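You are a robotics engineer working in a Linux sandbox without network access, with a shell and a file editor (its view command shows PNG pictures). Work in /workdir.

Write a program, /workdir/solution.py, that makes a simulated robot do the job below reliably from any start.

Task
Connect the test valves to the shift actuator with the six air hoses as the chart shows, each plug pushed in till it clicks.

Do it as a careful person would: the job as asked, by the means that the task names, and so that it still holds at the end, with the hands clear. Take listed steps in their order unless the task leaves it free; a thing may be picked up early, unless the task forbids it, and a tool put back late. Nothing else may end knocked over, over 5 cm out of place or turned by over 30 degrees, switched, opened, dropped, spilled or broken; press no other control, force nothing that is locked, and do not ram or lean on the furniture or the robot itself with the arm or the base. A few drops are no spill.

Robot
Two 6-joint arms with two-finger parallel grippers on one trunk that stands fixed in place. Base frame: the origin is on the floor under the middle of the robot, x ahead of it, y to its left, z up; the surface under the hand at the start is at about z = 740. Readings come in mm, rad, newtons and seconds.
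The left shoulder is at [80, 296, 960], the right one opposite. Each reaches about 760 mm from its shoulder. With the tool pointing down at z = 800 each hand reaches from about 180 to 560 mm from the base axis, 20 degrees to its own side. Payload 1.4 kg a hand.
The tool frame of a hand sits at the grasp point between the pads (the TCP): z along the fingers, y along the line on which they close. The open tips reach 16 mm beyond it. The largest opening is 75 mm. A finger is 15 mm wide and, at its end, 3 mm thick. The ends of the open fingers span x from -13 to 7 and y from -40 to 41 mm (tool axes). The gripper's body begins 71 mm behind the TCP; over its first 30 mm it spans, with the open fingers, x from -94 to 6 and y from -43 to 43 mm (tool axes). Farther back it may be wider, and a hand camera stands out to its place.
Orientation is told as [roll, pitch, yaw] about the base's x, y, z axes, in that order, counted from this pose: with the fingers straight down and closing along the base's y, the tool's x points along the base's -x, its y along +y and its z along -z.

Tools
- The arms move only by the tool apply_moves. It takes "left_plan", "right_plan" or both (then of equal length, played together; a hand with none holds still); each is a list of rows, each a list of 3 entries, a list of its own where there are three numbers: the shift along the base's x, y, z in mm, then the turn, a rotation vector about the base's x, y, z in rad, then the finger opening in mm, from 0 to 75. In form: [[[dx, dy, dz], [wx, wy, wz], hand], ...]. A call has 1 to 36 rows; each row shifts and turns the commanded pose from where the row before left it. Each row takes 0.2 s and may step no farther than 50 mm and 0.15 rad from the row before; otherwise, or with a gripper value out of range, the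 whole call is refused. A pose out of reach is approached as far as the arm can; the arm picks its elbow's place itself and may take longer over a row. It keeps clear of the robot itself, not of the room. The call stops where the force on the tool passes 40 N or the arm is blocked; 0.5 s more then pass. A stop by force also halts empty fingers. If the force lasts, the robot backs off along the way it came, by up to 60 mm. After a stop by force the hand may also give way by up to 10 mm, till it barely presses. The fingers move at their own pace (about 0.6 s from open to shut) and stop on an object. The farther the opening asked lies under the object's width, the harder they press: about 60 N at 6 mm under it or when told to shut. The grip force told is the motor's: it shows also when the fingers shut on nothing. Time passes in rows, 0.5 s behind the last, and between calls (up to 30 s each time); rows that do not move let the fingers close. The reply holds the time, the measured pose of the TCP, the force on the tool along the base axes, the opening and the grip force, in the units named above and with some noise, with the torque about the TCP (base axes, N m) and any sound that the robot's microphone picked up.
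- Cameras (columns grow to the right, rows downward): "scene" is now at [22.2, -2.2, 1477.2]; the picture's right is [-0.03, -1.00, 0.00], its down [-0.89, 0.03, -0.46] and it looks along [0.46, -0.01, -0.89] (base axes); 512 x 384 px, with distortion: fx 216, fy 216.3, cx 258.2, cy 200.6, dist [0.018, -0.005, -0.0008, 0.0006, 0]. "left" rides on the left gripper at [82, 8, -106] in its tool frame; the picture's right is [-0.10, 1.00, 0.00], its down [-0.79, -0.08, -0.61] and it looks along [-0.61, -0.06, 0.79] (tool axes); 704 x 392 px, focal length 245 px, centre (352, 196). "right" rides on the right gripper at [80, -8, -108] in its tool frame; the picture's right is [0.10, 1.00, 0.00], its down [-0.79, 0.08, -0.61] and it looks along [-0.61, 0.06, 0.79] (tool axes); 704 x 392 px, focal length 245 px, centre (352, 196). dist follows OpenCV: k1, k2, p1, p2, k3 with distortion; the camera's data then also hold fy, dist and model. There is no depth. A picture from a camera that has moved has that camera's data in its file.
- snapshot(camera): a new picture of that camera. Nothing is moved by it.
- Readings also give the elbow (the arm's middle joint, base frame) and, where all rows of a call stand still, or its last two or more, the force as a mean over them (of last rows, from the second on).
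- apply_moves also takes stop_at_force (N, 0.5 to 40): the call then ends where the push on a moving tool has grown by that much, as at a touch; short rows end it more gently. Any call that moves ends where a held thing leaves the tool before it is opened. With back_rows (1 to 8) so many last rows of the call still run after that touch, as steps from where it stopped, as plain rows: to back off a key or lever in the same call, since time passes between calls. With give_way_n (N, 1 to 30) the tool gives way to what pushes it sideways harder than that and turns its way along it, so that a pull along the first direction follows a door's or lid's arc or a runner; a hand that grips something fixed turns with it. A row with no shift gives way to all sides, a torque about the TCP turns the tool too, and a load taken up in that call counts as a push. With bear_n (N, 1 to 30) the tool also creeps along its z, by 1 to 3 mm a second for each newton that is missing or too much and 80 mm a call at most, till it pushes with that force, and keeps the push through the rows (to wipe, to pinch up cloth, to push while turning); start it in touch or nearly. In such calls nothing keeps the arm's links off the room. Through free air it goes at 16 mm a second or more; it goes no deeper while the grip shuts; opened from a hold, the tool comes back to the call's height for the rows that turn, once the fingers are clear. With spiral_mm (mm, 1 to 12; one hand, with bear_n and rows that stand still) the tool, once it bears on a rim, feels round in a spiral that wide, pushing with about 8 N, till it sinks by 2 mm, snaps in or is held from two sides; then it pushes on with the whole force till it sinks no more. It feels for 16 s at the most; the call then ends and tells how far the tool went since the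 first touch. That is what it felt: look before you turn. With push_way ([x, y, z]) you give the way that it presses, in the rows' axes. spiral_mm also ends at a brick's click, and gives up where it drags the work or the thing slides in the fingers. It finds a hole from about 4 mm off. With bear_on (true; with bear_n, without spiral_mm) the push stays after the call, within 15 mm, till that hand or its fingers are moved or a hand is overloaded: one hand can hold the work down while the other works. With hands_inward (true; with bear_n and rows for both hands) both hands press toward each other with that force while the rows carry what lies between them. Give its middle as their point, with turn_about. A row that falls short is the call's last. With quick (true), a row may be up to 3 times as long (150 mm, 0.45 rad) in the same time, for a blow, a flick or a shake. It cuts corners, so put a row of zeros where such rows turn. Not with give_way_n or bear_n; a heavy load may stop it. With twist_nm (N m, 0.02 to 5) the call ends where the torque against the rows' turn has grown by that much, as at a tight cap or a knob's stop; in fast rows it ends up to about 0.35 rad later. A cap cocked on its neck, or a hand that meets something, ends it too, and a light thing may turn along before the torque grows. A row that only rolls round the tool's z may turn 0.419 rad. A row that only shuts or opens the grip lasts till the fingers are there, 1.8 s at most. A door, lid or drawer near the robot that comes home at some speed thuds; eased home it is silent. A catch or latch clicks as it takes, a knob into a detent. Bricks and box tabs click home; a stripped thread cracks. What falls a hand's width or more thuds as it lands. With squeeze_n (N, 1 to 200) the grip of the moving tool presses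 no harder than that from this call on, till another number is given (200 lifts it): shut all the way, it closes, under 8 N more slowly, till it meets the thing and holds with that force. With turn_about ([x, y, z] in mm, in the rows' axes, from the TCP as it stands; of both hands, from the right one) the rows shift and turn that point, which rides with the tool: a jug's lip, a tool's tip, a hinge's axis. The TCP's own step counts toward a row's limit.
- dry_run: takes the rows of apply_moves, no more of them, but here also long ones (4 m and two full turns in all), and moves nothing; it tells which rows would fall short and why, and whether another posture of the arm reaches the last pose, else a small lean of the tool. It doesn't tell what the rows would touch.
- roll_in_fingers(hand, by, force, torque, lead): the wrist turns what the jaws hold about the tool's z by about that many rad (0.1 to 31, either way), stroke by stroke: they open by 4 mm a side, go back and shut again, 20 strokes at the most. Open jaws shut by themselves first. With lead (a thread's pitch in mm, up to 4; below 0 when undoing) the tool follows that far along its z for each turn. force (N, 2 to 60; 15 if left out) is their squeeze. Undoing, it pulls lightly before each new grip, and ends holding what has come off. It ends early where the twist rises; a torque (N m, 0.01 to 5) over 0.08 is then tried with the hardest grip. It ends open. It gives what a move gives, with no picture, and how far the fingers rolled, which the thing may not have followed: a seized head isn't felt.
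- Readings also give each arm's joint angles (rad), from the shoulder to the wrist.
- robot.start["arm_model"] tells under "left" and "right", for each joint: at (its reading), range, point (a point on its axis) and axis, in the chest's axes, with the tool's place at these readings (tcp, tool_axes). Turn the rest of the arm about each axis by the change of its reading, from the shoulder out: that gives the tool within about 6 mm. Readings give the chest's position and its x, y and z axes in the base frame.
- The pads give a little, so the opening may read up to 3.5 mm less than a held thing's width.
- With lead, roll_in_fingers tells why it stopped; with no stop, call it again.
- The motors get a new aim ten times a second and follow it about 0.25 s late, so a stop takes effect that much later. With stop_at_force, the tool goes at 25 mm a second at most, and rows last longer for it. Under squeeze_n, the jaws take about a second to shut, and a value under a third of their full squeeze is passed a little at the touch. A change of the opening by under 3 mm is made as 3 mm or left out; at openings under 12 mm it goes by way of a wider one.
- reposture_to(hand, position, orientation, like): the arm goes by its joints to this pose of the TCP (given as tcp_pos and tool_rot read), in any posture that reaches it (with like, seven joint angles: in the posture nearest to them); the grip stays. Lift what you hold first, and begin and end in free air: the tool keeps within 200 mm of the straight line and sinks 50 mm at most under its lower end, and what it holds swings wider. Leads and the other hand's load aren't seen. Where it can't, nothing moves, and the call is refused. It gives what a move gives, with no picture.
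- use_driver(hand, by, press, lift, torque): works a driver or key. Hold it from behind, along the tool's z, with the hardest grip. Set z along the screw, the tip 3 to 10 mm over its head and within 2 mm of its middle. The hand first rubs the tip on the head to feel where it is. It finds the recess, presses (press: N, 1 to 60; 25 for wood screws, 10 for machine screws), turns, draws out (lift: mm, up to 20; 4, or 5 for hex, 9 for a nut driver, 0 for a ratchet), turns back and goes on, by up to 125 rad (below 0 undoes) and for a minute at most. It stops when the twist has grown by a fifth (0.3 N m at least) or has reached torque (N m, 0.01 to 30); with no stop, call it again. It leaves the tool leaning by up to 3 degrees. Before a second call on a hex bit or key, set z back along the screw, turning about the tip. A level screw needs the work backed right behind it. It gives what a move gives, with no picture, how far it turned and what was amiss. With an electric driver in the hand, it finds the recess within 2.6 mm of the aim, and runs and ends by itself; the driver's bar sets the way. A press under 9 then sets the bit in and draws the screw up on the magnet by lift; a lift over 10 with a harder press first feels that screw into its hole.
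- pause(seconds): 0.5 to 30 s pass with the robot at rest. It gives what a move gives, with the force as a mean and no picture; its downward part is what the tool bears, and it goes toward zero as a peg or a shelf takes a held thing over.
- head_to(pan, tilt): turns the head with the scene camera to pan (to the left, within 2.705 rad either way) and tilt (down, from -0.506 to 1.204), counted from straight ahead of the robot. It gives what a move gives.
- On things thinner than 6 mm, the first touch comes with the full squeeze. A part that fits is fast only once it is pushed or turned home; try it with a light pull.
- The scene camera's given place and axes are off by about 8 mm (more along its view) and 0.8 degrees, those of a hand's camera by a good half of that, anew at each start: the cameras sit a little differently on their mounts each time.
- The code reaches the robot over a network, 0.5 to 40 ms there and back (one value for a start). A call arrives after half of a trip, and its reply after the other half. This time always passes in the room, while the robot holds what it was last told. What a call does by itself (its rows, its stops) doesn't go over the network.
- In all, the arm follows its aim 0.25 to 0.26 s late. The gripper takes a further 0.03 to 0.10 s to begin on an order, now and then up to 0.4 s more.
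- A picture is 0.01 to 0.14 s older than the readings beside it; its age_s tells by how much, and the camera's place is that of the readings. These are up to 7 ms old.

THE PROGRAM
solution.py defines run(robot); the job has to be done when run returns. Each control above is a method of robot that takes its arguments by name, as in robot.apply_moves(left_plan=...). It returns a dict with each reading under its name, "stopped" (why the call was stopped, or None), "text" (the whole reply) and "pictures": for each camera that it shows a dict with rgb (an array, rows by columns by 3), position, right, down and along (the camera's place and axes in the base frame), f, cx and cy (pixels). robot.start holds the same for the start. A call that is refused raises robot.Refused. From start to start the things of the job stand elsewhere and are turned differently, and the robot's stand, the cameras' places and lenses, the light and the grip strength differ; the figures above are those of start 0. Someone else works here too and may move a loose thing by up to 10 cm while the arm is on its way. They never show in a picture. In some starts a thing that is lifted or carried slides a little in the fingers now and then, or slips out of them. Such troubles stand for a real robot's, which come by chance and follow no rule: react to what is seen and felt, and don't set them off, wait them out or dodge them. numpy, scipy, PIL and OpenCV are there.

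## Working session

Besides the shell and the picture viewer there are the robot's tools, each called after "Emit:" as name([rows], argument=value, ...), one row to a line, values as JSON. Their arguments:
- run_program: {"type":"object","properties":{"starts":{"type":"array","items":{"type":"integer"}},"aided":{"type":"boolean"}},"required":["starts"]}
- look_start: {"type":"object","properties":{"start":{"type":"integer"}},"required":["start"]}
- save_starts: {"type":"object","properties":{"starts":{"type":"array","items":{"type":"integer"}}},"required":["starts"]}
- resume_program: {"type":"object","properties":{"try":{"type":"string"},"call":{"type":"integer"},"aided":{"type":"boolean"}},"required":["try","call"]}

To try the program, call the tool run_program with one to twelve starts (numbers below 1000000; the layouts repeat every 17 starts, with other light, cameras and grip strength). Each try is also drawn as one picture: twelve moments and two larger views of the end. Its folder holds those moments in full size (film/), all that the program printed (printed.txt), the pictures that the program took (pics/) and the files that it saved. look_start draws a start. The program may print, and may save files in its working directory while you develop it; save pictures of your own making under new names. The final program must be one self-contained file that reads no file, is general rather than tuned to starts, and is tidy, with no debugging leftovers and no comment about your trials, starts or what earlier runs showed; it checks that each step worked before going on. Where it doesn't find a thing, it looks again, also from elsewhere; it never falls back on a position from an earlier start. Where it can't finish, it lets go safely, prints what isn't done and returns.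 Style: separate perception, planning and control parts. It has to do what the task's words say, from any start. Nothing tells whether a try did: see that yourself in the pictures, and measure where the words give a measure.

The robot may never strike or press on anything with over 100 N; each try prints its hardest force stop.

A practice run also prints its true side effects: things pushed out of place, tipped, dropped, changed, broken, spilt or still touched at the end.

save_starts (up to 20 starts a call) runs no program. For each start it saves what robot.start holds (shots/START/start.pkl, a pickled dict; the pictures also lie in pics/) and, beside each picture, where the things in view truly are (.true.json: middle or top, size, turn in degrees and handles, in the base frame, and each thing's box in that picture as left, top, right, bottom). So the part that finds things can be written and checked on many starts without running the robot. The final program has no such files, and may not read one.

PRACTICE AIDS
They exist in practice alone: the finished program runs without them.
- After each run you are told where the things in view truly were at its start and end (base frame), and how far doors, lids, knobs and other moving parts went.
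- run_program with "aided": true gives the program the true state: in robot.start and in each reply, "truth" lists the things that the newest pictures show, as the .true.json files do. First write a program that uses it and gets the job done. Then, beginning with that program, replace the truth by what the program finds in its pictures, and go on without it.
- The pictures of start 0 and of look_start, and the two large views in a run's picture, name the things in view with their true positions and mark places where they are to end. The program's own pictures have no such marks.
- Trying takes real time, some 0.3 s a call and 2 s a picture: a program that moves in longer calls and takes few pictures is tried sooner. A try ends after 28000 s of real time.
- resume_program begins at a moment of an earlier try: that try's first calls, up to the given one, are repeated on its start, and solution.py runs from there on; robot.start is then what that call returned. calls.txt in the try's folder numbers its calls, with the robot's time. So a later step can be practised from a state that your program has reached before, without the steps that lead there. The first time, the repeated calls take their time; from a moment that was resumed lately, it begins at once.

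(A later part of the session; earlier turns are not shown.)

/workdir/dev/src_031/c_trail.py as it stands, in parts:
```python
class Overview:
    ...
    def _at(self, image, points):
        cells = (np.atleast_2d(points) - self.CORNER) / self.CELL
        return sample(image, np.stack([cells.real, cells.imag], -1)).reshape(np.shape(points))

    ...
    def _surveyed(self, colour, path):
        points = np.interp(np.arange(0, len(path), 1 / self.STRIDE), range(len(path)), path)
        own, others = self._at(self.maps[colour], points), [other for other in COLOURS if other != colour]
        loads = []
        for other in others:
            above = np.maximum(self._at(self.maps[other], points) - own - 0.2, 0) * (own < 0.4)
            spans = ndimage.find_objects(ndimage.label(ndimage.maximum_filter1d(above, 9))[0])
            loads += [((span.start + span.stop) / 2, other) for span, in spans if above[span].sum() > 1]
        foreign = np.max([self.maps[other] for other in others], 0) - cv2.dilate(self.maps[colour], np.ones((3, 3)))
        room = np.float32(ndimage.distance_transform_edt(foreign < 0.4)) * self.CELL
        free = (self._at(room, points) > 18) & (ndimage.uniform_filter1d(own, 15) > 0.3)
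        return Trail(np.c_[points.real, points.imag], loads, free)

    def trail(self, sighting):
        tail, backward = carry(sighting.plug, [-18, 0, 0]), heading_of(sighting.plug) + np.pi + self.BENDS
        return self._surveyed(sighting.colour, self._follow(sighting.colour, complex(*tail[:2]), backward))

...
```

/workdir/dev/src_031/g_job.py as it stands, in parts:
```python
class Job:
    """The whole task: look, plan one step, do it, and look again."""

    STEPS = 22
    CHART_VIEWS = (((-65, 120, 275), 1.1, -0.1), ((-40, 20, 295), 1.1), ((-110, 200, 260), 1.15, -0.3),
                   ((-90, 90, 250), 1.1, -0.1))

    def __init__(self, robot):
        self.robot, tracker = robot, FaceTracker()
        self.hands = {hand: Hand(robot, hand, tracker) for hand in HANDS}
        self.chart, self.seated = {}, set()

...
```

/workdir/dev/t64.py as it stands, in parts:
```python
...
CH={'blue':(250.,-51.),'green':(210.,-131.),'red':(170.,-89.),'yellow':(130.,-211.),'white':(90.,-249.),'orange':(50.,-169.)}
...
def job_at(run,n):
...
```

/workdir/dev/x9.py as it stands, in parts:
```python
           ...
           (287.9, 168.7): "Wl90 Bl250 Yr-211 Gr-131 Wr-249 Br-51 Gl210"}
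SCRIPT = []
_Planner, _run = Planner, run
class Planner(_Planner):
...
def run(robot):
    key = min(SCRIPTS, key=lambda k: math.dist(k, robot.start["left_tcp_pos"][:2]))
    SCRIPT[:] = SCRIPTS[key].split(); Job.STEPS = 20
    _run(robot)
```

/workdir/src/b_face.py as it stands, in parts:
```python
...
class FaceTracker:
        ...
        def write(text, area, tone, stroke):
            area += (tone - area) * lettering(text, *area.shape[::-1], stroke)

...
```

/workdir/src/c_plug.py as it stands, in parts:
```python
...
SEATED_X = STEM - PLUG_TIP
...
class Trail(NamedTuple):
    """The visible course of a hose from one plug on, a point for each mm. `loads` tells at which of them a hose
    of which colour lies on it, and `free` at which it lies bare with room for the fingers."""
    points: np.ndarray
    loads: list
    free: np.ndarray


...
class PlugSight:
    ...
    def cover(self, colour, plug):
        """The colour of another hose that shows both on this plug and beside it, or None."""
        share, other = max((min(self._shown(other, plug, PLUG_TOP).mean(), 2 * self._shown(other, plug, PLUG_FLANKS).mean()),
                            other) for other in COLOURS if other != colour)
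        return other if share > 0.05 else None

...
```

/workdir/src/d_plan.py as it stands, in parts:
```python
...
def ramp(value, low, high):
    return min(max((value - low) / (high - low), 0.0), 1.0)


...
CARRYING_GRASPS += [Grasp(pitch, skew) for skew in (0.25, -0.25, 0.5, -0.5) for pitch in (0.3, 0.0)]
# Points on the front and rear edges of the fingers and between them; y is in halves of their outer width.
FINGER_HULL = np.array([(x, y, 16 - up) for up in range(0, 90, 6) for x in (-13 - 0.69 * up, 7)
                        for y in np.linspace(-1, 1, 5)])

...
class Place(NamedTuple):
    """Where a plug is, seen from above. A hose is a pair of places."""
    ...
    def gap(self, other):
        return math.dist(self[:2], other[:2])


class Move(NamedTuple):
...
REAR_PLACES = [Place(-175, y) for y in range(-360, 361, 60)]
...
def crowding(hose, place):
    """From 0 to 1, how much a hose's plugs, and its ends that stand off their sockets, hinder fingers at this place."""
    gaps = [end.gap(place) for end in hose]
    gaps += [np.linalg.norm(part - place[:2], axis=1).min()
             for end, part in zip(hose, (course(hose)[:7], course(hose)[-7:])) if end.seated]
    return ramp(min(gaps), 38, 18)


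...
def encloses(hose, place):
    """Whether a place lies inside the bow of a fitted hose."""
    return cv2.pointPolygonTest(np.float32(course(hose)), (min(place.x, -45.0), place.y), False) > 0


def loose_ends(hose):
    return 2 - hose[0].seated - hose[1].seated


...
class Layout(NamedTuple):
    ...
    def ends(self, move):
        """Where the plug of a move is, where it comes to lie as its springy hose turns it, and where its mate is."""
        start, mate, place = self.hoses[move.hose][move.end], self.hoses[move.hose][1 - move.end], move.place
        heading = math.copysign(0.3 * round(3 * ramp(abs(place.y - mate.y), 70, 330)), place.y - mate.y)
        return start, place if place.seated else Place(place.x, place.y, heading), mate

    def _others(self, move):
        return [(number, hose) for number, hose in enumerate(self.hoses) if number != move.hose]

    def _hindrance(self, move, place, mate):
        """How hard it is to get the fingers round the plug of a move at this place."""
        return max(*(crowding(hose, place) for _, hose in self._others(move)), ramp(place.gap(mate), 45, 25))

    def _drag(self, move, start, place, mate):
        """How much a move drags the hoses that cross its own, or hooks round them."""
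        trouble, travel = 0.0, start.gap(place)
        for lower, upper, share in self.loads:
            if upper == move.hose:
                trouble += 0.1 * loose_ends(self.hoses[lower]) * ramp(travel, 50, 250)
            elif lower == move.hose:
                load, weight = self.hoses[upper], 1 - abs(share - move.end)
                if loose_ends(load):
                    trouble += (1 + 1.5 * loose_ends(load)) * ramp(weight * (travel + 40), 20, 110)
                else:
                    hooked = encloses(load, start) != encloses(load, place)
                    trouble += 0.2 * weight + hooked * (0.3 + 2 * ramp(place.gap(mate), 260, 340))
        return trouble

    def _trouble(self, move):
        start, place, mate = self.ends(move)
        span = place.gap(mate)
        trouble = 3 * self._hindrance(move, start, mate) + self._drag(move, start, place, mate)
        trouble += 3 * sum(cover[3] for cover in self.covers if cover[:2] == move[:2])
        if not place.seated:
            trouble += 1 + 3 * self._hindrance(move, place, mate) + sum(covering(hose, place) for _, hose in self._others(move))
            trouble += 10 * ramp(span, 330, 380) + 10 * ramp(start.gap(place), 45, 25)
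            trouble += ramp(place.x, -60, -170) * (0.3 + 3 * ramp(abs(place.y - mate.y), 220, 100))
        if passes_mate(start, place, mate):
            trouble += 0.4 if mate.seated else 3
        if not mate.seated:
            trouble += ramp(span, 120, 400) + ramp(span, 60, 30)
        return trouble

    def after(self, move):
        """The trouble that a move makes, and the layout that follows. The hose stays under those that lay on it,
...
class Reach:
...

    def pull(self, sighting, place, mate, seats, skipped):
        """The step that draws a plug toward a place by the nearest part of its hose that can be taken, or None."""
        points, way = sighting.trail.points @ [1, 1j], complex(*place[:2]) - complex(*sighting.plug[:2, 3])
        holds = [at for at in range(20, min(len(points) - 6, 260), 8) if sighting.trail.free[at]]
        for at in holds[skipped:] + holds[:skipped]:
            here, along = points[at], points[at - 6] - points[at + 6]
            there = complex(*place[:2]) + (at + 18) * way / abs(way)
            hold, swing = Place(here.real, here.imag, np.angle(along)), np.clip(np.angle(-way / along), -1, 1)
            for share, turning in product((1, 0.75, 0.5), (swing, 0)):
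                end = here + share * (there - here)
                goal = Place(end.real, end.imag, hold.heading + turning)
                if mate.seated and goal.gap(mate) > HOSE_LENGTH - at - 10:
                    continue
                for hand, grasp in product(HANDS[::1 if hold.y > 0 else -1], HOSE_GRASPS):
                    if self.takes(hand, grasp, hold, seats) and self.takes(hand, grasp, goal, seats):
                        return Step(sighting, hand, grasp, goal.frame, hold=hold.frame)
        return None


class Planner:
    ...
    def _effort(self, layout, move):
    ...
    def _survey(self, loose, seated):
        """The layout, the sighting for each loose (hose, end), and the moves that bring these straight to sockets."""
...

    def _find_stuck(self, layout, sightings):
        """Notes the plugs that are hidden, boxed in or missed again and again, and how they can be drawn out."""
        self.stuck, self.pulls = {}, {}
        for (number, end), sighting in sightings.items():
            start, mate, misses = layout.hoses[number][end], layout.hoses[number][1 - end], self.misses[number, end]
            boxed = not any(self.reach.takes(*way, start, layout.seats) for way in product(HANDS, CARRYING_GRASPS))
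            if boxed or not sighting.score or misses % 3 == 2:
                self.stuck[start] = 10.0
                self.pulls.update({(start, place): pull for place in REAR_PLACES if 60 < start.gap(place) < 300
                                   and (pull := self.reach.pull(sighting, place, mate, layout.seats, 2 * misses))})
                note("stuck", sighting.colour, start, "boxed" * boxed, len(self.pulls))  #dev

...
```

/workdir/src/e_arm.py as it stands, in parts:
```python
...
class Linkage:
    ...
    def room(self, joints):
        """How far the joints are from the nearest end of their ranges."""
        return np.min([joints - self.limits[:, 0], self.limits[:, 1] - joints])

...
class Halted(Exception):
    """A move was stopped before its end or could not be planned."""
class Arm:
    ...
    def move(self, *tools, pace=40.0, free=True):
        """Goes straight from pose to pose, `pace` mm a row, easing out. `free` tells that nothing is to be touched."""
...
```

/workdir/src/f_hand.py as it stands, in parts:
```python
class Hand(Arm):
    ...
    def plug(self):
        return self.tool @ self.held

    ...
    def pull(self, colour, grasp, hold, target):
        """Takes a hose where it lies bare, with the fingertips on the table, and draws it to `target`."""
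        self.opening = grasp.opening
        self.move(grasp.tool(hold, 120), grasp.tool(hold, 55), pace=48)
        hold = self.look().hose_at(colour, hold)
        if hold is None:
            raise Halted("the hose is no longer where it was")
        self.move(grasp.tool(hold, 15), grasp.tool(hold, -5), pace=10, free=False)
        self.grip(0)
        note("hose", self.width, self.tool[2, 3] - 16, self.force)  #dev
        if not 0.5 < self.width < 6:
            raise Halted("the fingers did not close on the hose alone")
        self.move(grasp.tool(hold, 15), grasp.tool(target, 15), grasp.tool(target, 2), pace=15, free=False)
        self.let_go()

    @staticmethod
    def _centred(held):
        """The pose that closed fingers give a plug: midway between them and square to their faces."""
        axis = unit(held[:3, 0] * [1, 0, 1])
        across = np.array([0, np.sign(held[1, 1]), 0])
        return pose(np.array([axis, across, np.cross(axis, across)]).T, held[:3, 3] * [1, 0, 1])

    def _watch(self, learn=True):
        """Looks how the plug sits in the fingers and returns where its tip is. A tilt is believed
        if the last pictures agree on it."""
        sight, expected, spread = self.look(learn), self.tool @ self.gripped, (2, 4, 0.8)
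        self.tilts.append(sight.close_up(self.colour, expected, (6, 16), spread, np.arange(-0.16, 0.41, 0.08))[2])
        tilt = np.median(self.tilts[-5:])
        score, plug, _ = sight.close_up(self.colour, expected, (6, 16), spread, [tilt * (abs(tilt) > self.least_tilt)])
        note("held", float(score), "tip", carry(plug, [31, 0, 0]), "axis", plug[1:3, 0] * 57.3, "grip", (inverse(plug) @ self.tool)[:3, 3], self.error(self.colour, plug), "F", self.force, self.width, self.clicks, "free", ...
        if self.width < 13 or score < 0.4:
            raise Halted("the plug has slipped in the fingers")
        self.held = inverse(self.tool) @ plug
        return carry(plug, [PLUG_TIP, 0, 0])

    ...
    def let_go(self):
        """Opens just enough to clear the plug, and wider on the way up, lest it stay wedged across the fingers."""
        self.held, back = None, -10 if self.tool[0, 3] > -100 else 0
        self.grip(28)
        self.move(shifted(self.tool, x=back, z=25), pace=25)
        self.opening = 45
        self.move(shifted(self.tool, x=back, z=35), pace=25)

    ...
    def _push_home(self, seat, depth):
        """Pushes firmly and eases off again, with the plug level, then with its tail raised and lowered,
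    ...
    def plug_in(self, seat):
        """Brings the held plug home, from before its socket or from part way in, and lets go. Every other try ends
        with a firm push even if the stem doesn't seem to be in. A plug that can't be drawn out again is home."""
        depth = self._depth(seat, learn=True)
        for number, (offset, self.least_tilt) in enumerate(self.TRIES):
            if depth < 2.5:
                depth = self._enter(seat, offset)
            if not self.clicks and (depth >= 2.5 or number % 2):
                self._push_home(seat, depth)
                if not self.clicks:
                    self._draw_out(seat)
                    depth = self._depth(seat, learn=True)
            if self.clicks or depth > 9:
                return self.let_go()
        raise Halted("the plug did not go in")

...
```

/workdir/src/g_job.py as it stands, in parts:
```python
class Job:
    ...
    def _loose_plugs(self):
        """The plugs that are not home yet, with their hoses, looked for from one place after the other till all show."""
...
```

View /workdir/v/m.png

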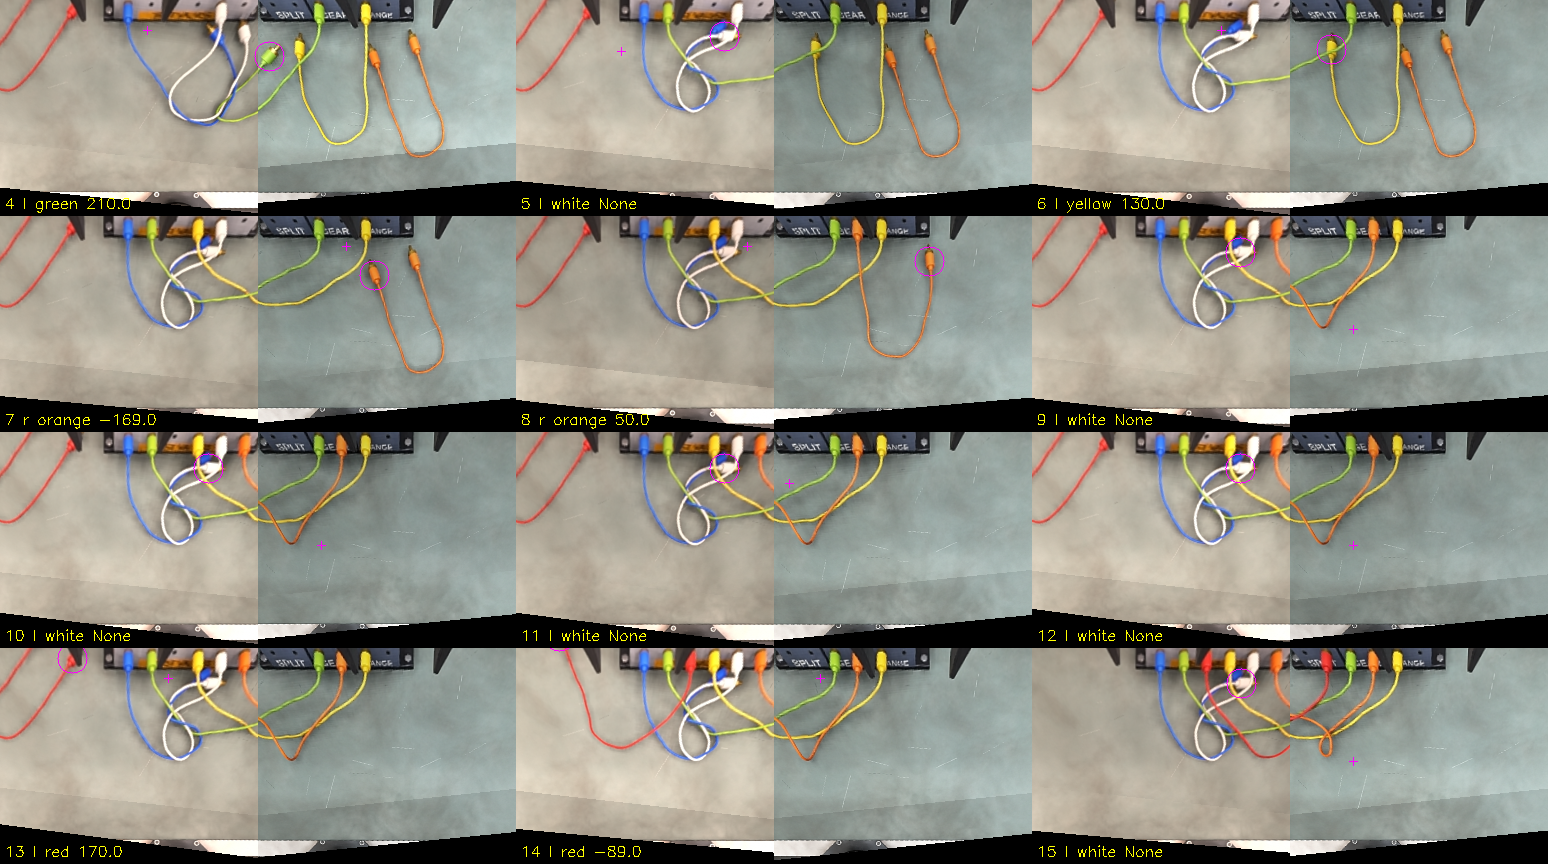

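View /workdir/v/n.png

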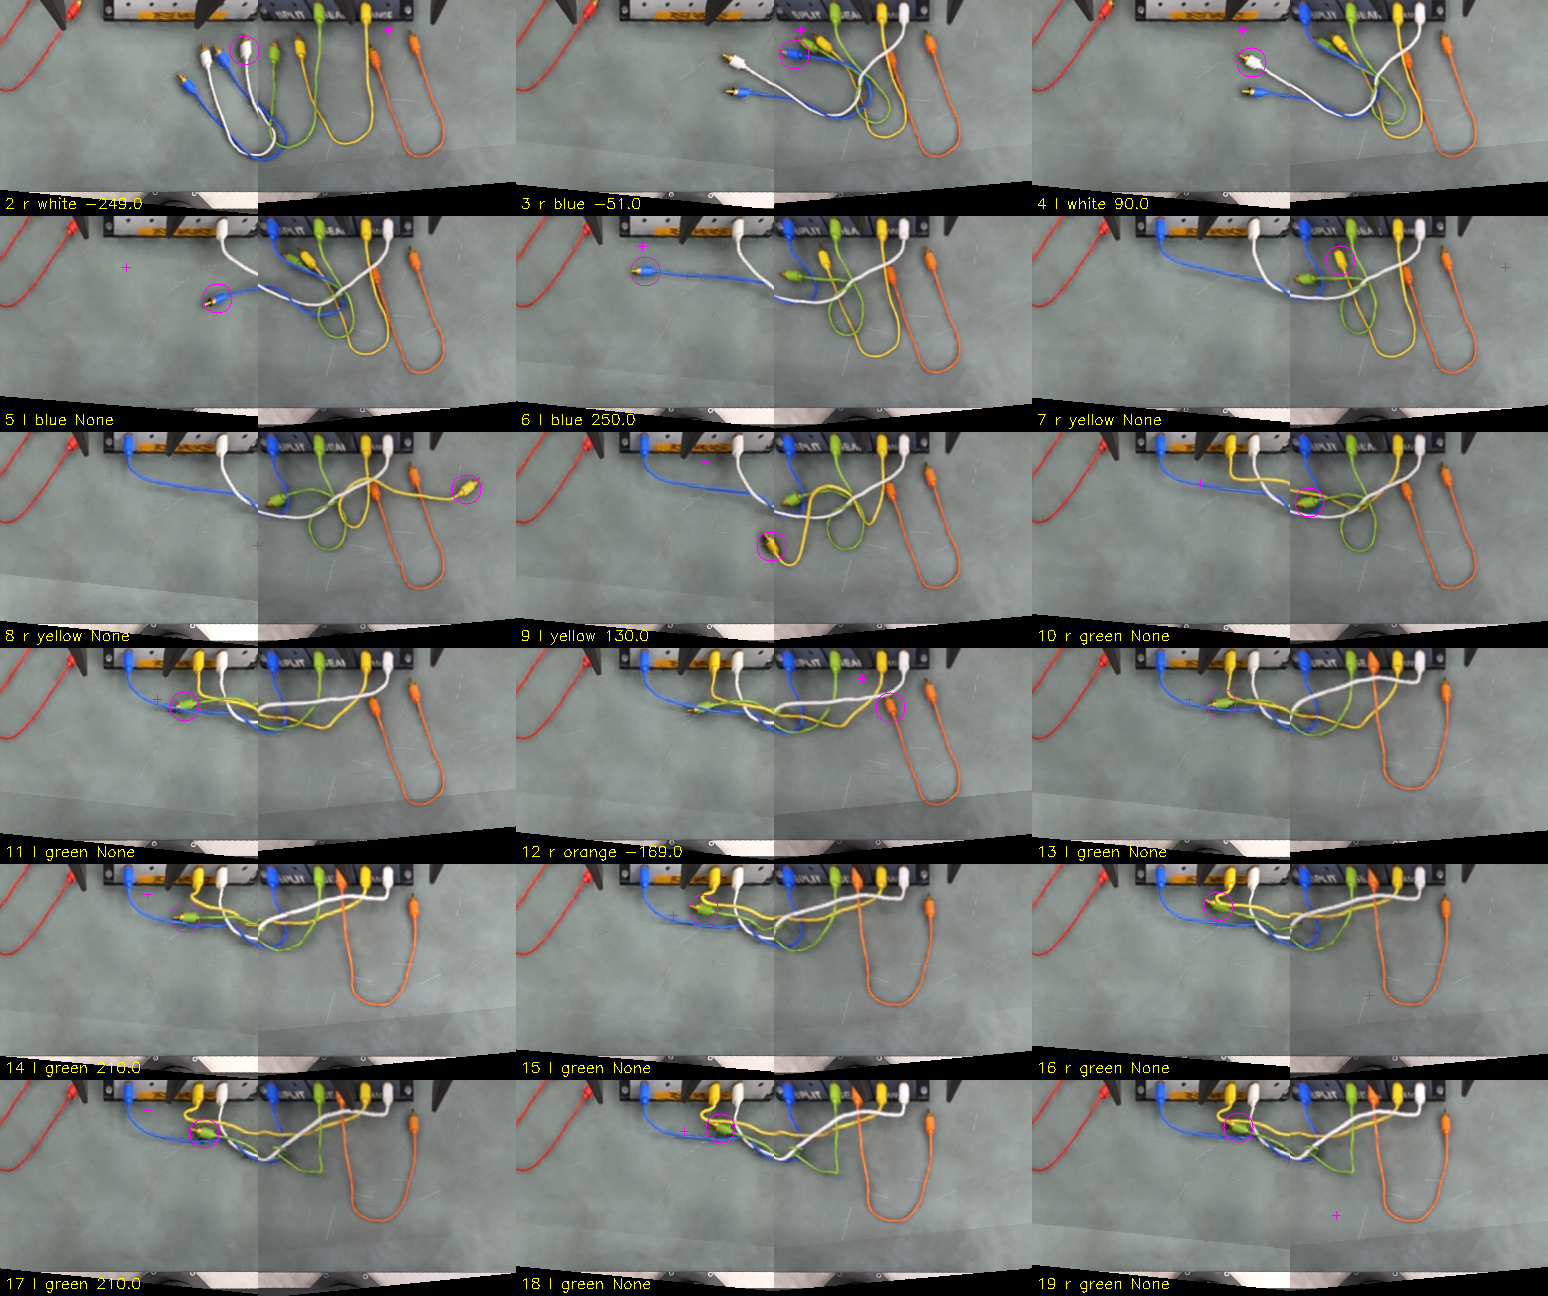

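```bash
cd /workdir && cat dev/t64.py; python dev/t64.py 034_start49:0,1,2,3,4,5,6,7 034_start100:3,4 2>&1 | cut -c1-250
```

```text
# t64.py RUN:n,n ... : offline planning on logged pictures
exec(open('/workdir/dev/base.py').read())
CH={'blue':(250.,-51.),'green':(210.,-131.),'red':(170.,-89.),'yellow':(130.,-211.),'white':(90.,-249.),'orange':(50.,-169.)}
class R: pass
def job_at(run,n):
    st,log=read_log(run); r=R(); r.start=st; j=Job(r); j.chart=CH
    for h in j.hands.values(): h.refer_to(RIG0)
    blocks=open(f'runs/{run}/notes.txt').read().split(' STEP ')[1:]; C=cycles(run)
    for (snaps,l),b in list(zip(C,blocks))[:n]:
        if l[4] is not None and 'TROUBLE' not in b: j.seated.add(l[4])
    snaps=C[n][0]; pairs=iter([[PlugSight(pic_of(l),l[6]) for l in snaps[i:i+2]] for i in range(0,len(snaps),2)]+[[]]*5)
    j._sights=lambda lookout: next(pairs)
    return j
if __name__=='__main__':
  for a in sys.argv[1:]:
    run,ns=a.split(':')
    for n in map(int,ns.split(',')):
        j=job_at(run,n); NOTES.clear(); t=time.time(); L=j._loose_plugs(); t1=time.time()
        P=Planner(CH,j.hands); s=P.next_step(L,j.seated)
        print(run,n,'%.1f %.1fs'%(t1-t,time.time()-t1),len(j.seated),s and (s.hand,s.sighting.colour,s.socket,s.target[:2,3],s.refuge is not None and s.refuge[:2,3],s.hold is not None and s.hold[:2,3]))
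        for x in NOTES:
            if 'loose' not in x: print('   ',x[7:])
034_start49 0 4.0 14.2s 0 ('left', 'red', 170.0, array([-17., 170.]), array([-58., 190.]), False)
    plan 20.72 Rr170 Wl90 Bl250 Gr-131 Wr~410 Gl210 Br-51 Yr-211 Yl130 Wr_-120 Ol-169 Wr-249 Rl-89 Or50 | b<w0.2 b<w0.8 g<b0.2 g<w0.4 y<g0.5 w<b0.5 w<g0.7
034_start49 1 4.6 11.5s 1 ('left', 'blue', 250.0, array([-17., 250.]), array([-58., 230.]), False)
    plan 19.60 Bl250 Or~-350 Ol_-120 Gr-131 Wr~350 Gl210 Br-51 Yr-211 Yl130 Wr_-180 Wr-249 Or-169 Ol50 Rr-89 Rl170 | b<w0.2 b<w0.8 g<b0.2 g<w0.3 w<b0.4 w<g0.7
034_start49 2 3.9 11.1s 2 ('left', 'blue', None, array([-58., 270.]), False, False)
    plan 20.29 Br~270 Gr-131 Wr~330 Gl210 Yr-211 Yl130 Wr_-120 Ol-169 Wr-249 Br-51 Rr170 Rl-89 Or50 | b<w0.2 b<w0.8 g<b0.2 g<w0.4 y<g0.2 w<b0.5 w<g0.7
034_start49 3 3.8 9.0s 3 ('left', 'green', 210.0, array([-17., 210.]), array([-58., 190.]), False)
    plan 26.13 Gl210 Yl_0 Gr-131 Ol-169 Wr-249 Br-51 Rr170 Yl130 Rl-89 Or50 | b<g0.5 b<w0.2 b<w0.8 g<b0.2 g<w0.3 y<g0.2 w<b0.5 w<g0.7
034_start49 4 3.3 5.7s 4 ('right', 'blue', -51.0, array([-17., -51.]), array([-58., -70.]), False)
    plan 12.45 Br-51 Gl210 Rr170 Yl_0 Gr-131 Yl130 Rl-89 Ol-169 Or50 | b<w0.5 b<w0.9 y<g0.2 y<w0.1
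034_start49 5 3.0 5.5s 5 ('left', 'green', 210.0, array([-17., 210.]), array([-58., 170.]), False)
    plan 11.28 Gl210 Rr170 Yl_0 Gr-131 Yl130 Rl-89 Ol-169 Or50 | y<g0.2 y<w0.0
034_start49 6 2.9 4.5s 6 ('left', 'green', None, array([-58., 130.]), False, False)
    stuck yellow Place(x=-35.0, y=-111.0, heading=np.float64(0.54), seated=False) boxed 9
    plan 17.41 Gl~130 Gl210 Rr170 Yl_0 Yl130 Rl-89 Ol-169 Or50 | g<b0.6 g<y0.9 g<w0.5 y<w0.0
034_start49 7 2.2 3.6s 7 ('right', 'yellow', None, array([-217.3,   33.6]), False, array([ -83.7, -133.7]))
    stuck yellow Place(x=-34.0, y=-112.0, heading=np.float64(0.45), seated=False) boxed 9
    plan 12.30 Yl_0 Yl130 Rr170 Rl-89 Ol-169 Or50 | y<w0.0
034_start100 3 3.4 9.1s 3 ('left', 'white', None, array([-58., 370.]), False, False)
    plan 15.76 Wr~370 Gl210 Yl~-170 Br-51 Gr-131 Yl130 Rr170 Wr_-120 Ol-169 Wr-249 Rl-89 Or50 | b<w0.2 b<w0.8 g<b0.2 g<w0.3 y<g0.2
034_start100 4 3.5 6.1s 4 ('right', 'yellow', None, array([ -58., -170.]), False, False)
    plan 15.19 Yl~-170 Wr_-120 Gl210 Yl130 Ol-169 Wr-249 Br-51 Rr170 Rl-89 Or50 | b<w0.4 b<w0.9 g<b0.2 g<y0.8 g<w0.3 w<g0.7
```

```bash
cd /workdir && cp -r src dev/src_034 && python - <<'E'
import re
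def sub(f,a,b):
    s=open(f).read(); assert s.count(a)==1,(f,a,s.count(a)); open(f,'w').write(s.replace(a,b))
P='src/d_plan.py'
sub(P,'''        return max(*(crowding(hose, place) for _, hose in self._others(move)), ramp(place.gap(mate), 45, 25))''',
'''        return sum(crowding(hose, place) for _, hose in self._others(move)) + ramp(place.gap(mate), 45, 25)''')
sub(P,'''        trouble = 3 * self._hindrance(move, start, mate) + self._drag(move, start, place, mate)
        trouble += 3 * sum(cover[3] for cover in self.covers if cover[:2] == move[:2])
''','''        buried = self._hindrance(move, start, mate) + sum(cover[3] for cover in self.covers if cover[:2] == move[:2])
        trouble = 4.5 * buried / (1 + 0.6 * buried) + self._drag(move, start, place, mate)
''')
sub(P,'''                load, weight = self.hoses[upper], 1 - abs(share - move.end)
''','''                load, weight = self.hoses[upper], 1 - abs(share - move.end)
                trouble += 1.5 * ramp(weight, 0.3, 0.6) * (not place.seated)
''')
sub(P,'''    def pull(self, sighting, place, mate, seats, skipped):
        """The step that draws a plug toward a place by the nearest part of its hose that can be taken, or None."""
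        points, way = sighting.trail.points @ [1, 1j], complex(*place[:2]) - complex(*sighting.plug[:2, 3])
        holds = [at for at in range(20, min(len(points) - 6, 260), 8) if sighting.trail.free[at]]
        for at in holds[skipped:] + holds[:skipped]:
''','''    def pull(self, sighting, holds, place, mate, seats):
        """The step that draws a plug toward a place by the first of these points of its trail that serves, or None."""
        points, way = sighting.trail.points @ [1, 1j], complex(*place[:2]) - complex(*sighting.plug[:2, 3])
        for at in holds:
''')
sub(P,'''    def _find_stuck(self, layout, sightings):''','''    @staticmethod
    def _holds(layout, trail, skipped):
        """The points of a trail at which its hose may be taken: first those behind the bows of the fitted hoses,
        of these the ones with room for the fingers, and of these the ones nearest to the plug."""
        def rank(at):
            spot = Place(*(trail.points[at].round() + [12, 0]))
            return any(encloses(hose, spot) for hose in layout.hoses if not loose_ends(hose)), -min(trail.room[at], 18) // 9

        holds = sorted((at for at in range(20, min(len(trail.room) - 6, 260), 8) if trail.room[at]), key=rank)
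        return holds[skipped:] + holds[:skipped]

    def _find_stuck(self, layout, sightings):''')
sub(P,'''                self.stuck[start] = 10.0
                self.pulls.update({(start, place): pull for place in REAR_PLACES if 60 < start.gap(place) < 300
                                   and (pull := self.reach.pull(sighting, place, mate, layout.seats, 2 * misses))})
''','''                self.stuck[start], holds = 10.0, self._holds(layout, sighting.trail, 2 * misses)
                self.pulls.update({(start, place): pull for place in REAR_PLACES if 60 < start.gap(place) < 300
                                   and (pull := self.reach.pull(sighting, holds, place, mate, layout.seats))})
''')
sub(P,"-min(trail.room[at], 18) // 9","-(min(trail.room[at], 18) // 9)")
sub('src/c_plug.py','''of which colour lies on it, and `free` at which it lies bare with room for the fingers."""
    points: np.ndarray
    loads: list
    free: np.ndarray''','''of which colour lies on it, and `room` how far the next other hose is, or 0 where this one is hidden."""
    points: np.ndarray
    loads: list
    room: np.ndarray''')
sub('src/c_trail.py','''        free = (self._at(room, points) > 18) & (ndimage.uniform_filter1d(own, 15) > 0.3)
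        return Trail(np.c_[points.real, points.imag], loads, free)''','''        bare = ndimage.uniform_filter1d(own, 15) > 0.3
        return Trail(np.c_[points.real, points.imag], loads, self._at(room, points) * bare)''')
sub('src/f_hand.py','''        if not 0.5 < self.width < 6:
            raise Halted("the fingers did not close on the hose alone")''','''        if not 0.5 < self.width < 9:
            raise Halted("the fingers did not close on the hose")''')
E
python dev/t64.py 034_start49:0,1,2,3,4,5,6,7 034_start100:3,4 034_start66:4,5,6,12 2>&1 | cut -c1-250
```

```text
034_start49 0 3.9 10.5s 0 ('left', 'white', 90.0, array([-17.,  90.]), array([-58., 110.]), False)
    plan 20.99 Wl90 Bl250 Gr-131 Wr~350 Gl210 Br-51 Yr-211 Yl130 Rr170 Wr_-120 Ol-169 Wr-249 Rl-89 Or50 | b<w0.2 b<w0.8 g<b0.2 g<w0.4 y<g0.5 w<b0.5 w<g0.7
034_start49 1 4.1 9.5s 1 ('left', 'blue', 250.0, array([-17., 250.]), array([-58., 230.]), False)
    plan 18.53 Bl250 Gr-131 Wr~370 Gl210 Br-51 Rr170 Yr-211 Yl130 Wr_-180 Ol-169 Or50 Wr-249 Rl-89 | b<w0.2 b<w0.8 g<b0.2 g<w0.3 w<b0.4 w<g0.7
034_start49 2 4.1 9.1s 2 ('right', 'orange', None, array([-175., -180.]), False, False)
    plan 24.23 Ol_-180 Gl210 Yr-211 Yl_0 Gr-131 Wr-249 Br-51 Yl130 Ol-169 Rr170 Or50 Rl-89 | b<w0.2 b<w0.8 g<b0.2 g<w0.4 y<g0.2 w<b0.5 w<g0.7
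034_start49 3 4.0 9.7s 3 ('right', 'green', -131.0, array([ -17., -131.]), array([ -58., -150.]), False)
    plan 20.66 Gr-131 Wr~350 Br~270 Gl210 Yl130 Br-51 Ol-169 Or50 Rr170 Wr_-180 Wr-249 Rl-89 | b<g0.5 b<w0.2 b<w0.8 g<b0.2 g<w0.3 y<g0.2 w<b0.5 w<g0.7
034_start49 4 3.6 5.1s 4 ('right', 'green', -131.0, array([ -17., -131.]), array([ -58., -170.]), False)
    plan 15.05 Gr-131 Gl210 Rr170 Yl130 Br-51 Rl-89 Ol-169 Or50 | b<w0.5 b<w0.9 y<g0.2 y<w0.1
034_start49 5 3.2 6.0s 5 ('left', 'green', 210.0, array([-17., 210.]), array([-58., 170.]), False)
    plan 12.84 Gl210 Gr~10 Yl130 Gr-131 Rr170 Rl-89 Ol-169 Or50 | y<g0.2 y<w0.0
034_start49 6 3.4 6.2s 6 ('left', 'green', None, array([-58., 130.]), False, False)
    stuck yellow Place(x=-35.0, y=-111.0, heading=np.float64(0.54), seated=False) boxed 9
    plan 18.26 Gl~130 Gl210 Rr170 Yl_0 Yl130 Rl-89 Ol-169 Or50 | g<b0.6 g<y0.9 g<w0.5 y<w0.0
034_start49 7 2.6 4.1s 7 ('left', 'red', 170.0, array([-17., 170.]), array([-58., 130.]), False)
    stuck yellow Place(x=-34.0, y=-112.0, heading=np.float64(0.45), seated=False) boxed 9
    plan 13.31 Rr170 Yl_0 Yl130 Rl-89 Ol-169 Or50 | y<w0.0
034_start100 3 5.0 8.0s 3 ('left', 'green', 210.0, array([-17., 210.]), array([-58., 190.]), False)
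    plan 20.51 Gl210 Ol-169 Yl_0 Gr-131 Wr-249 Br-51 Rr170 Yl130 Rl-89 Or50 | b<w0.2 b<w0.8 g<b0.2 g<w0.3 y<g0.2
034_start100 4 3.9 6.5s 4 ('right', 'yellow', None, array([ -58., -410.]), False, False)
    plan 17.72 Yl~-410 Gl210 Wr~-170 Wr-249 Br-51 Rr170 Rl-89 Yl130 Ol-169 Or50 | b<w0.4 b<w0.9 g<b0.2 g<y0.8 g<w0.3 w<g0.7
034_start66 4 4.3 9.1s 4 ('right', 'yellow', None, array([ -58., -170.]), False, False)
    stuck blue Place(x=-32.0, y=80.0, heading=np.float64(0.74), seated=False) boxed 9
    plan 28.28 Yl~-170 Gl210 Wr_-120 Br_0 Yl130 Ol-169 Wr-249 Br-51 Rr170 Rl-89 Or50 | b<w0.3 b<w0.8 g<b0.2 g<w0.3 y<g0.0 w<g0.7
034_start66 5 11.2 5.5s 5 ('left', 'yellow', 130.0, array([-17., 130.]), array([-58.,  50.]), False)
    stuck blue Place(x=-15.0, y=105.0, heading=np.float64(-0.95), seated=False) boxed 8
    plan 20.55 Yl130 Wr_-120 Ol-169 Wr-249 Br_0 Br-51 Rr170 Rl-89 Or50 | b<w0.4 b<w0.8 b<w1.0
034_start66 6 8.4 6.5s 5 ('left', 'yellow', 130.0, array([-17., 130.]), array([-58.,  50.]), False)
    stuck blue Place(x=-15.0, y=107.0, heading=np.float64(-0.96), seated=False) boxed 9
    plan 20.57 Yl130 Wr_-120 Ol-169 Wr-249 Br_0 Br-51 Rr170 Rl-89 Or50 | b<w0.4 b<w0.8 b<w1.0
034_start66 12 8.0 3.0s 8 ('left', 'white', None, array([-175., -120.]), False, False)
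    stuck blue Place(x=-6.0, y=104.0, heading=np.float64(-0.91), seated=False) boxed 7
    plan 21.31 Wr_-120 Wr-249 Br_0 Br-51 Rr170 Rl-89 | b<w0.4 b<w0.7 b<w0.8 b<w1.0 w<y0.1 w<y1.0 w<o1.0
```

```bash
cd /workdir && cat > dev/ed.py <<'E'
def sub(f,a,b):
    f='/workdir/src/'+f; s=open(f).read(); assert s.count(a)==1,(f,a,s.count(a)); open(f,'w').write(s.replace(a,b))
E
python - <<'E'
exec(open('dev/ed.py').read())
P='d_plan.py'
sub(P,'''# Points on the front and rear edges of the fingers and between them; y is in halves of their outer width.
FINGER_HULL = np.array([(x, y, 16 - up) for up in range(0, 90, 6) for x in (-13 - 0.69 * up, 7)
''','''# Points in the fingers and between them; y is in halves of their outer width.
FINGER_HULL = np.array([(x, y, 16 - up) for up in range(0, 90, 6) for x in np.linspace(-13 - 0.69 * up, 7, 5)
''')
sub(P,"4.5 * buried / (1 + 0.6 * buried)","3.3 * buried / (1 + 0.5 * buried)")
sub(P,"1.5 * ramp(weight, 0.3, 0.6) * (not place.seated)","2 * ramp(weight, 0.2, 0.5) * (not place.seated)")
E
python dev/t64.py 034_start49:0,1,2,3,4,5,6,7 034_start100:3,4 034_start66:4,5,6,12 2>&1 | grep -v "^034" | cut -c1-250; grep -A14 "STEP right blue" runs/034_start100/notes.txt | tail -3 | cut -c1-200;  awk '$1>436 && $1<462' runs/034_start100/notes.txt | grep -v " look " | cut -c1-220
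```

```text
    plan 22.64 Wl90 Bl250 Gr-131 Wr_240 Gl210 Br-51 Yr-211 Yl130 Ol-169 Or50 Wr-249 Rr170 Rl-89 | b<w0.2 b<w0.8 g<b0.2 g<w0.4 y<g0.5 w<b0.5 w<g0.7
    plan 17.27 Bl250 Gr-131 Wr~370 Gl210 Br-51 Yr-211 Yl130 Ol-169 Or50 Wr_-180 Rr170 Wr-249 Rl-89 | b<w0.2 b<w0.8 g<b0.2 g<w0.3 w<b0.4 w<g0.7
    plan 22.98 Gl210 Yr-211 Yl_0 Gr-131 Wr-249 Br-51 Rr170 Yl130 Rl-89 Ol-169 Or50 | b<w0.2 b<w0.8 g<b0.2 g<w0.4 y<g0.2 w<b0.5 w<g0.7
    plan 22.11 Gl210 Yl~-170 Wr_-120 Br-51 Gr-131 Rr170 Yl130 Ol-169 Wr-249 Rl-89 Or50 | b<g0.5 b<w0.2 b<w0.8 g<b0.2 g<w0.3 y<g0.2 w<b0.5 w<g0.7
    plan 12.81 Br-51 Gl210 Gr~10 Yl130 Gr-131 Rr170 Rl-89 Ol-169 Or50 | b<w0.5 b<w0.9 y<g0.2 y<w0.1
    plan 11.73 Gl210 Gr~10 Yl130 Gr-131 Rr170 Ol-169 Rl-89 Or50 | y<g0.2 y<w0.0
    stuck yellow Place(x=-35.0, y=-111.0, heading=np.float64(0.54), seated=False) boxed 9
    plan 18.65 Gl210 Rr170 Yl_0 Yl130 Rl-89 Ol-169 Or50 | g<b0.6 g<y0.9 g<w0.5 y<w0.0
    stuck yellow Place(x=-34.0, y=-112.0, heading=np.float64(0.45), seated=False) boxed 9
    plan 12.44 Rr170 Yl_0 Yl130 Rl-89 Ol-169 Or50 | y<w0.0
    plan 15.46 Rr170 Wr~390 Gl210 Gr_0 Yl130 Br-51 Gr-131 Ol-169 Wr_-120 Wr-249 Or50 Rl-89 | b<w0.2 b<w0.8 g<b0.2 g<w0.3 y<g0.2
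    plan 17.24 Yl_60 Gl210 Wr_-120 Ol-169 Wr-249 Yl130 Br-51 Rr170 Rl-89 Or50 | b<w0.4 b<w0.9 g<b0.2 g<y0.8 g<w0.3 w<g0.7
    stuck blue Place(x=-32.0, y=80.0, heading=np.float64(0.74), seated=False) boxed 9
    plan 27.10 Gl210 Wr_-120 Br_0 Yl130 Ol-169 Wr-249 Br-51 Rr170 Rl-89 Or50 | b<w0.3 b<w0.8 g<b0.2 g<w0.3 y<g0.0 w<g0.7
    stuck blue Place(x=-15.0, y=105.0, heading=np.float64(-0.95), seated=False) boxed 8
    stuck white Place(x=-30.0, y=94.0, heading=np.float64(-1.52), seated=False) boxed 16
    plan 18.71 Yl130 Wr_-120 Ol-169 Wr-249 Br_0 Br-51 Rr170 Rl-89 Or50 | b<w0.4 b<w0.8 b<w1.0
    stuck blue Place(x=-15.0, y=107.0, heading=np.float64(-0.96), seated=False) boxed 9
    stuck white Place(x=-30.0, y=94.0, heading=np.float64(-1.54), seated=False) boxed 17
    plan 18.72 Yl~-170 Wr_-120 Br_0 Br-51 Rr170 Yl130 Ol-169 Wr-249 Rl-89 Or50 | b<w0.4 b<w0.8 b<w1.0
    stuck blue Place(x=-6.0, y=104.0, heading=np.float64(-0.91), seated=False) boxed 7
    stuck white Place(x=-30.0, y=93.0, heading=np.float64(-1.56), seated=False) boxed 15
    plan 21.45 Wr_-120 Wr-249 Br_0 Br-51 Rr170 Rl-89 | b<w0.4 b<w0.7 b<w0.8 b<w1.0 w<y0.1 w<y1.0 w<o1.0
 430.6 look 417 (22, array([-1.4, -1. , -1.7, -0.7, -0.2,  0.2]))
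 430.6 held 0.91 tip [-18.3 -51.3  46.2] axis [-0.8  0. ] grip [-7.9 -2.  14.1] [ 3.6 -1.1 -2.  -1.1 -7.   6.2] F [-4.2 -2.3  1. ] 14.80 0 free [5.1 5.1]
 433.1 approach [3.4 0.9 0.6] [ -1.3   6.8 -13.    1.4   3.4  -1.3]
 437.8 approach [-1.1 -0.1  0.5] [ 0.7 -0.4 -4.4 11.9 -1.6  0.4]
 437.8 held 0.89 tip [ -2.5 -51.4  41.3] axis [-0.4  0.3] grip [-8.3 -1.9 14.2] [ 3.4 -1.2 -2.1 -0.3 -7.3  5.6] F [-4.4 -2.3  0.5] 14.80 0 free [3.9 4.3]
 439.6 touch (0, 0) [-0.1 -0.3 -0.2] [  3.1 -51.   39.1]
 440.9 held 0.84 tip [  7.7 -51.1  41.7] axis [ 0.6 -0.8] grip [-8.4 -1.9 14. ] [ 3.6 -0.5 -2.3 -0.6 -7.2  6.6] F [-13.7  -3.8   3.4] 14.80 0 free [7.9 4.6]
 443.4 pushed 0.00 [0.5 0.8 0. ] 0
 443.4 held 0.82 tip [ 11.2 -51.4  41.3] axis [-0.3 -0.4] grip [-8.5 -1.9 14. ] [ 4.1 -1.2 -1.7 -0.5 -6.6  5.7] F [0.5 0.8 0. ] 14.80 0 free [5.9 4.6]
 445.9 pushed 0.04 [0.2 0.7 0.4] 0
 445.9 held 0.73 tip [  8.5 -50.9  39.3] axis [ 0.7 -8.7] grip [-7.3 -1.7 11.9] [ 1.6 -1.7 -0.7 -0.8 -1.2  8.9] F [0.2 0.7 0.4] 14.80 0 free [7.  5.9]
 449.7 pushed -0.04 [0.9 3.1 0.3] 1
```

```bash
cd /workdir && cat > dev/t69.py <<'E'
# t69.py RUN:n "plan" ... : cost of each move of given plans
import sys; _a=sys.argv[1:]; __name__='x'
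exec(open('/workdir/dev/t64.py').read())
run,n=_a[0].split(':'); j=job_at(run,int(n)); L=j._loose_plugs(); P=Planner(CH,j.hands)
lay0,sg,direct=P._survey(L,j.seated); P._find_stuck(lay0,sg)
for txt in _a[1:]:
    lay=lay0; tot=0; out=[]
    for w in txt.split():
        n=[c[0].upper() for c in CH].index(w[0]); e='lr'.index(w[1])
        pl=Place(-58,int(w[3:])) if w[2]=='~' else Place(-175,int(w[3:])) if w[2]=='_' else Place(SEATED_X,float(w[2:]),0,True)
        m=Move(n,e,pl); d=lay._drag(m,*lay.ends(m)); t,nl=lay.after(m); ef=P._effort(lay,m); tot+=t+ef; lay=nl
        out.append(f'{w}[{d:.1f}+{t-d:.1f}+{ef:.1f}]')
    print('%.1f'%tot,' '.join(out))
E
python dev/t69.py 034_start100:4 "Yl_60 Gl210 Wr_-120 Ol-169 Wr-249 Yl130 Br-51 Rr170 Rl-89 Or50" "Wr-249 Br-51 Gl210 Yl130 Ol-169 Rr170 Rl-89 Or50" "Ol-169 Wr-249 Br-51 Gl210 Yl130 Rr170 Rl-89 Or50"; python dev/t69.py 034_start49:3 "Gl210 Yl~-170 Wr_-120 Br-51 Gr-131 Rr170 Yl130 Ol-169 Wr-249 Rl-89 Or50" "Wr-249 Br-51 Gr-131 Gl210 Yl130 Ol-169 Rr170 Rl-89 Or50" "Gr-131 Ol-169 Wr-249 Br-51 Gl210 Yl130 Rr170 Rl-89 Or50"
```

```text
17.2 Yl_60[0.1+2.7+0.1] Gl210[5.1+0.0+0.1] Wr_-120[0.5+1.5+0.0] Ol-169[0.0+3.0+0.0] Wr-249[0.2+0.0+0.0] Yl130[0.4+0.0+0.0] Br-51[0.4+0.9+0.1] Rr170[0.0+0.5+0.0] Rl-89[0.0+0.4+0.4] Or50[0.3+0.4+0.1]
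29.0 Wr-249[2.8+0.0+0.0] Br-51[0.2+0.9+0.1] Gl210[8.0+3.7+0.1] Yl130[4.8+2.7+0.2] Ol-169[0.0+3.8+0.0] Rr170[0.0+0.5+0.0] Rl-89[0.0+0.4+0.4] Or50[0.0+0.4+0.1]
28.8 Ol-169[0.0+2.2+0.0] Wr-249[2.8+0.0+0.0] Br-51[0.2+0.9+0.1] Gl210[8.0+3.7+0.1] Yl130[5.9+2.7+0.2] Rr170[0.0+0.5+0.0] Rl-89[0.0+0.4+0.4] Or50[0.3+0.4+0.1]
22.1 Gl210[5.3+0.7+0.0] Yl~-170[0.0+1.0+0.0] Wr_-120[7.3+1.5+0.0] Br-51[0.1+1.2+0.1] Gr-131[0.1+0.0+0.0] Rr170[0.0+0.5+0.0] Yl130[0.0+0.0+0.7] Ol-169[0.0+1.9+0.0] Wr-249[0.1+0.0+0.0] Rl-89[0.0+0.4+0.4] Or50[0.3+0.4+0.1]
33.9 Wr-249[6.9+0.0+0.0] Br-51[2.5+1.7+0.1] Gr-131[0.1+2.3+0.5] Gl210[2.6+3.6+0.0] Yl130[5.0+2.7+0.2] Ol-169[0.0+3.9+0.0] Rr170[0.0+0.5+0.0] Rl-89[0.0+0.4+0.4] Or50[0.0+0.4+0.1]
32.0 Gr-131[1.8+0.1+0.5] Ol-169[0.0+3.3+0.0] Wr-249[2.8+0.0+0.0] Br-51[0.0+1.7+0.1] Gl210[7.4+3.6+0.0] Yl130[5.6+2.7+0.2] Rr170[0.0+0.5+0.0] Rl-89[0.0+0.4+0.4] Or50[0.3+0.4+0.1]
```

```bash
cd /workdir && grep -h " home " runs/034_start49/notes.txt runs/034_start100/notes.txt runs/032_start2[2359]/notes.txt runs/032_start31/notes.txt | sed 's/None, //g; s/, None//g' | cut -c1-220; python - <<'E'
exec(open('dev/ed.py').read())
sub('f_hand.py','''            if self.clicks or depth > 9:
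                return self.let_go()
''','''            if depth > 9 and not self.clicks:
                self._push_home(seat, depth)
            if depth > 9 or self.clicks:
                return self.let_go()
''')
s=open('dev/x9.py').read()
s=s[:s.index('SCRIPTS')]+'''SCRIPTS = {(290.4, 161.8): "Wl~190 Bl250 Wl90 Wr~150 Br-51 Gl210 Wr-249 Gr-131 Yr-211",
           (321.8, 231.1): "Wl90 Bl250 Wr~150 Br-51 Gl210 Wr-249 Gr-131 Yr-211",
           (287.3, 171.3): "Wl~190 Bl250 Wr~110 Br-51 Gl210 Wl90 Wr-249 Gr-131 Yr-211",
           (330.5, 218.7): ""}
'''+s[s.index('SCRIPT = []'):]
open('dev/x9.py','w').write(s.replace('STEPS = 20','STEPS = 22'))
E
python dev/build.py dev dev/x9.py
```

```text
 774.1 home [(250, 0.73, 1), (-51, 0.61, 0), (210, 0.79, 1), (-131, 0.76, -1), (170, 0.75, 1), (-89, 0.69, 1), (130, 0.84, 1), (-211, 0.5, 0), (90, 0.74, 1), (-249, 0.45, 1), (50, 0.86, 1), (-169, 0.68, 1)]
 774.1 home [(250, 0.75, 1), (-51, 0.59, 0), (210, 0.79, 1), (-131, 0.65, 1), (170, 0.75, 1), (-89, 0.53, 0), (130, 0.59, 1), (-211, 0.79, 1), (90, 0.65, 1), (-249, 0.67, 1), (50, 0.52, 1), (-169, 0.53, 1)]
1004.4 home [(250, 0.7, 1), (-51, 0.5, -1), (210, 0.73, 1), (-131, 0.62, 1), (170, 0.62, 1), (-89, 0.44, -1), (130, 0.83, 1), (-211, 0.54, -2), (90, 0.68, 1), (-249, 0.42, 1), (50, 0.58, 1), (-169, 0.5, 1)]
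1004.4 home [(250, 0.59, 1), (-51, 0.56, -1), (210, 0.74, 1), (-131, 0.43, 1), (170, 0.61, 1), (-89, 0.43, 0), (130, 0.59, 1), (-211, 0.84, 1), (90, 0.64, 1), (-249, 0.66, 1), (50, 0.38, 1), (-169, 0.46, -2)]
 742.5 home [(250, 0.71, 1), (-51, 0.51, -1), (210, 0.76, 1), (-131, 0.64, 1), (170, 0.67, 1), (-89, 0.52, 0), (130, 0.72, 1), (-211, 0.54, 0), (90, 0.7, 1), (-249, 0.48, 1), (50, 0.57, 1), (-169, 0.6, 1)]
 742.5 home [(250, 0.7, 1), (-51, 0.52, -2), (210, 0.74, 1), (-131, 0.57, 0), (170, 0.73, 1), (-89, 0.55, 0), (130, 0.61, 1), (-211, 0.81, 1), (90, 0.54, 1), (-249, 0.65, 1), (50, 0.6, 1), (-169, 0.68, 0)]
 695.9 home [(250, 0.73, 1), (-51, 0.58, 0), (210, 0.8, 1), (-131, 0.74, 1), (170, 0.73, 1), (-89, 0.66, 1), (130, 0.84, 1), (-211, 0.52, 0), (90, 0.82, 1), (-249, 0.46, 1), (50, 0.79, 1), (-169, 0.7, 1)]
 695.9 home [(250, 0.76, 1), (-51, 0.57, -1), (210, 0.8, 1), (-131, 0.56, 1), (170, 0.8, 1), (-89, 0.58, -1), (130, 0.63, 1), (-211, 0.83, 1), (90, 0.68, 1), (-249, 0.7, 1), (50, 0.65, 1), (-169, 0.63, 0)]
 976.4 home [(250, 0.78, 1), (-51, 0.61, 1), (210, 0.85, 1), (-131, 0.76, 1), (170, 0.75, 1), (-89, 0.67, 1), (130, 0.74, 1), (-211, 0.45, -1), (90, 0.9, 1), (-249, 0.46, 1), (50, 0.77, 1), (-169, 0.74, 1)]
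 976.4 home [(250, 0.53, 1), (-51, 0.6, -2), (210, 0.69, 0), (-131, 0.47, -1), (170, 0.52, 1), (-89, 0.42, 0), (130, 0.57, 0), (-211, 0.85, 1), (90, 0.57, 1), (-249, 0.66, 1), (50, 0.38, -2), (-169, 0.44, 1)]
 615.7 home [(250, 0.71, 0), (-51, 0.52, -1), (210, 0.74, 1), (-131, 0.67, 1), (170, 0.75, 1), (-89, 0.67, 1), (130, 0.81, 1), (-211, 0.51, 0), (90, 0.68, 1), (-249, 0.47, 1), (50, 0.79, 1), (-169, 0.71, 1)]
 615.7 home [(250, 0.77, 1), (-51, 0.59, -1), (210, 0.8, 1), (-131, 0.7, 1), (170, 0.81, 1), (-89, 0.65, -1), (130, 0.68, 1), (-211, 0.82, 1), (90, 0.65, 1), (-249, 0.66, 1), (50, 0.77, 1), (-169, 0.72, -1)]
 880.8 home [(250, 0.74, 1), (-51, 0.61, 1), (210, 0.82, 1), (-131, 0.77, 1), (170, 0.76, 1), (-89, 0.7, 1), (130, 0.68, 0), (-211, 0.51, 0), (90, 0.82, 1), (-249, 0.5, 1), (50, 0.84, 1), (-169, 0.74, 1)]
 880.8 home [(250, 0.79, 1), (-51, 0.64, -1), (210, 0.85, 1), (-131, 0.72, 1), (170, 0.82, 1), (-89, 0.63, -1), (130, 0.59, 1), (-211, 0.86, 0), (90, 0.72, 1), (-249, 0.73, 0), (50, 0.68, 1), (-169, 0.68, 1)]
2007 lines
```

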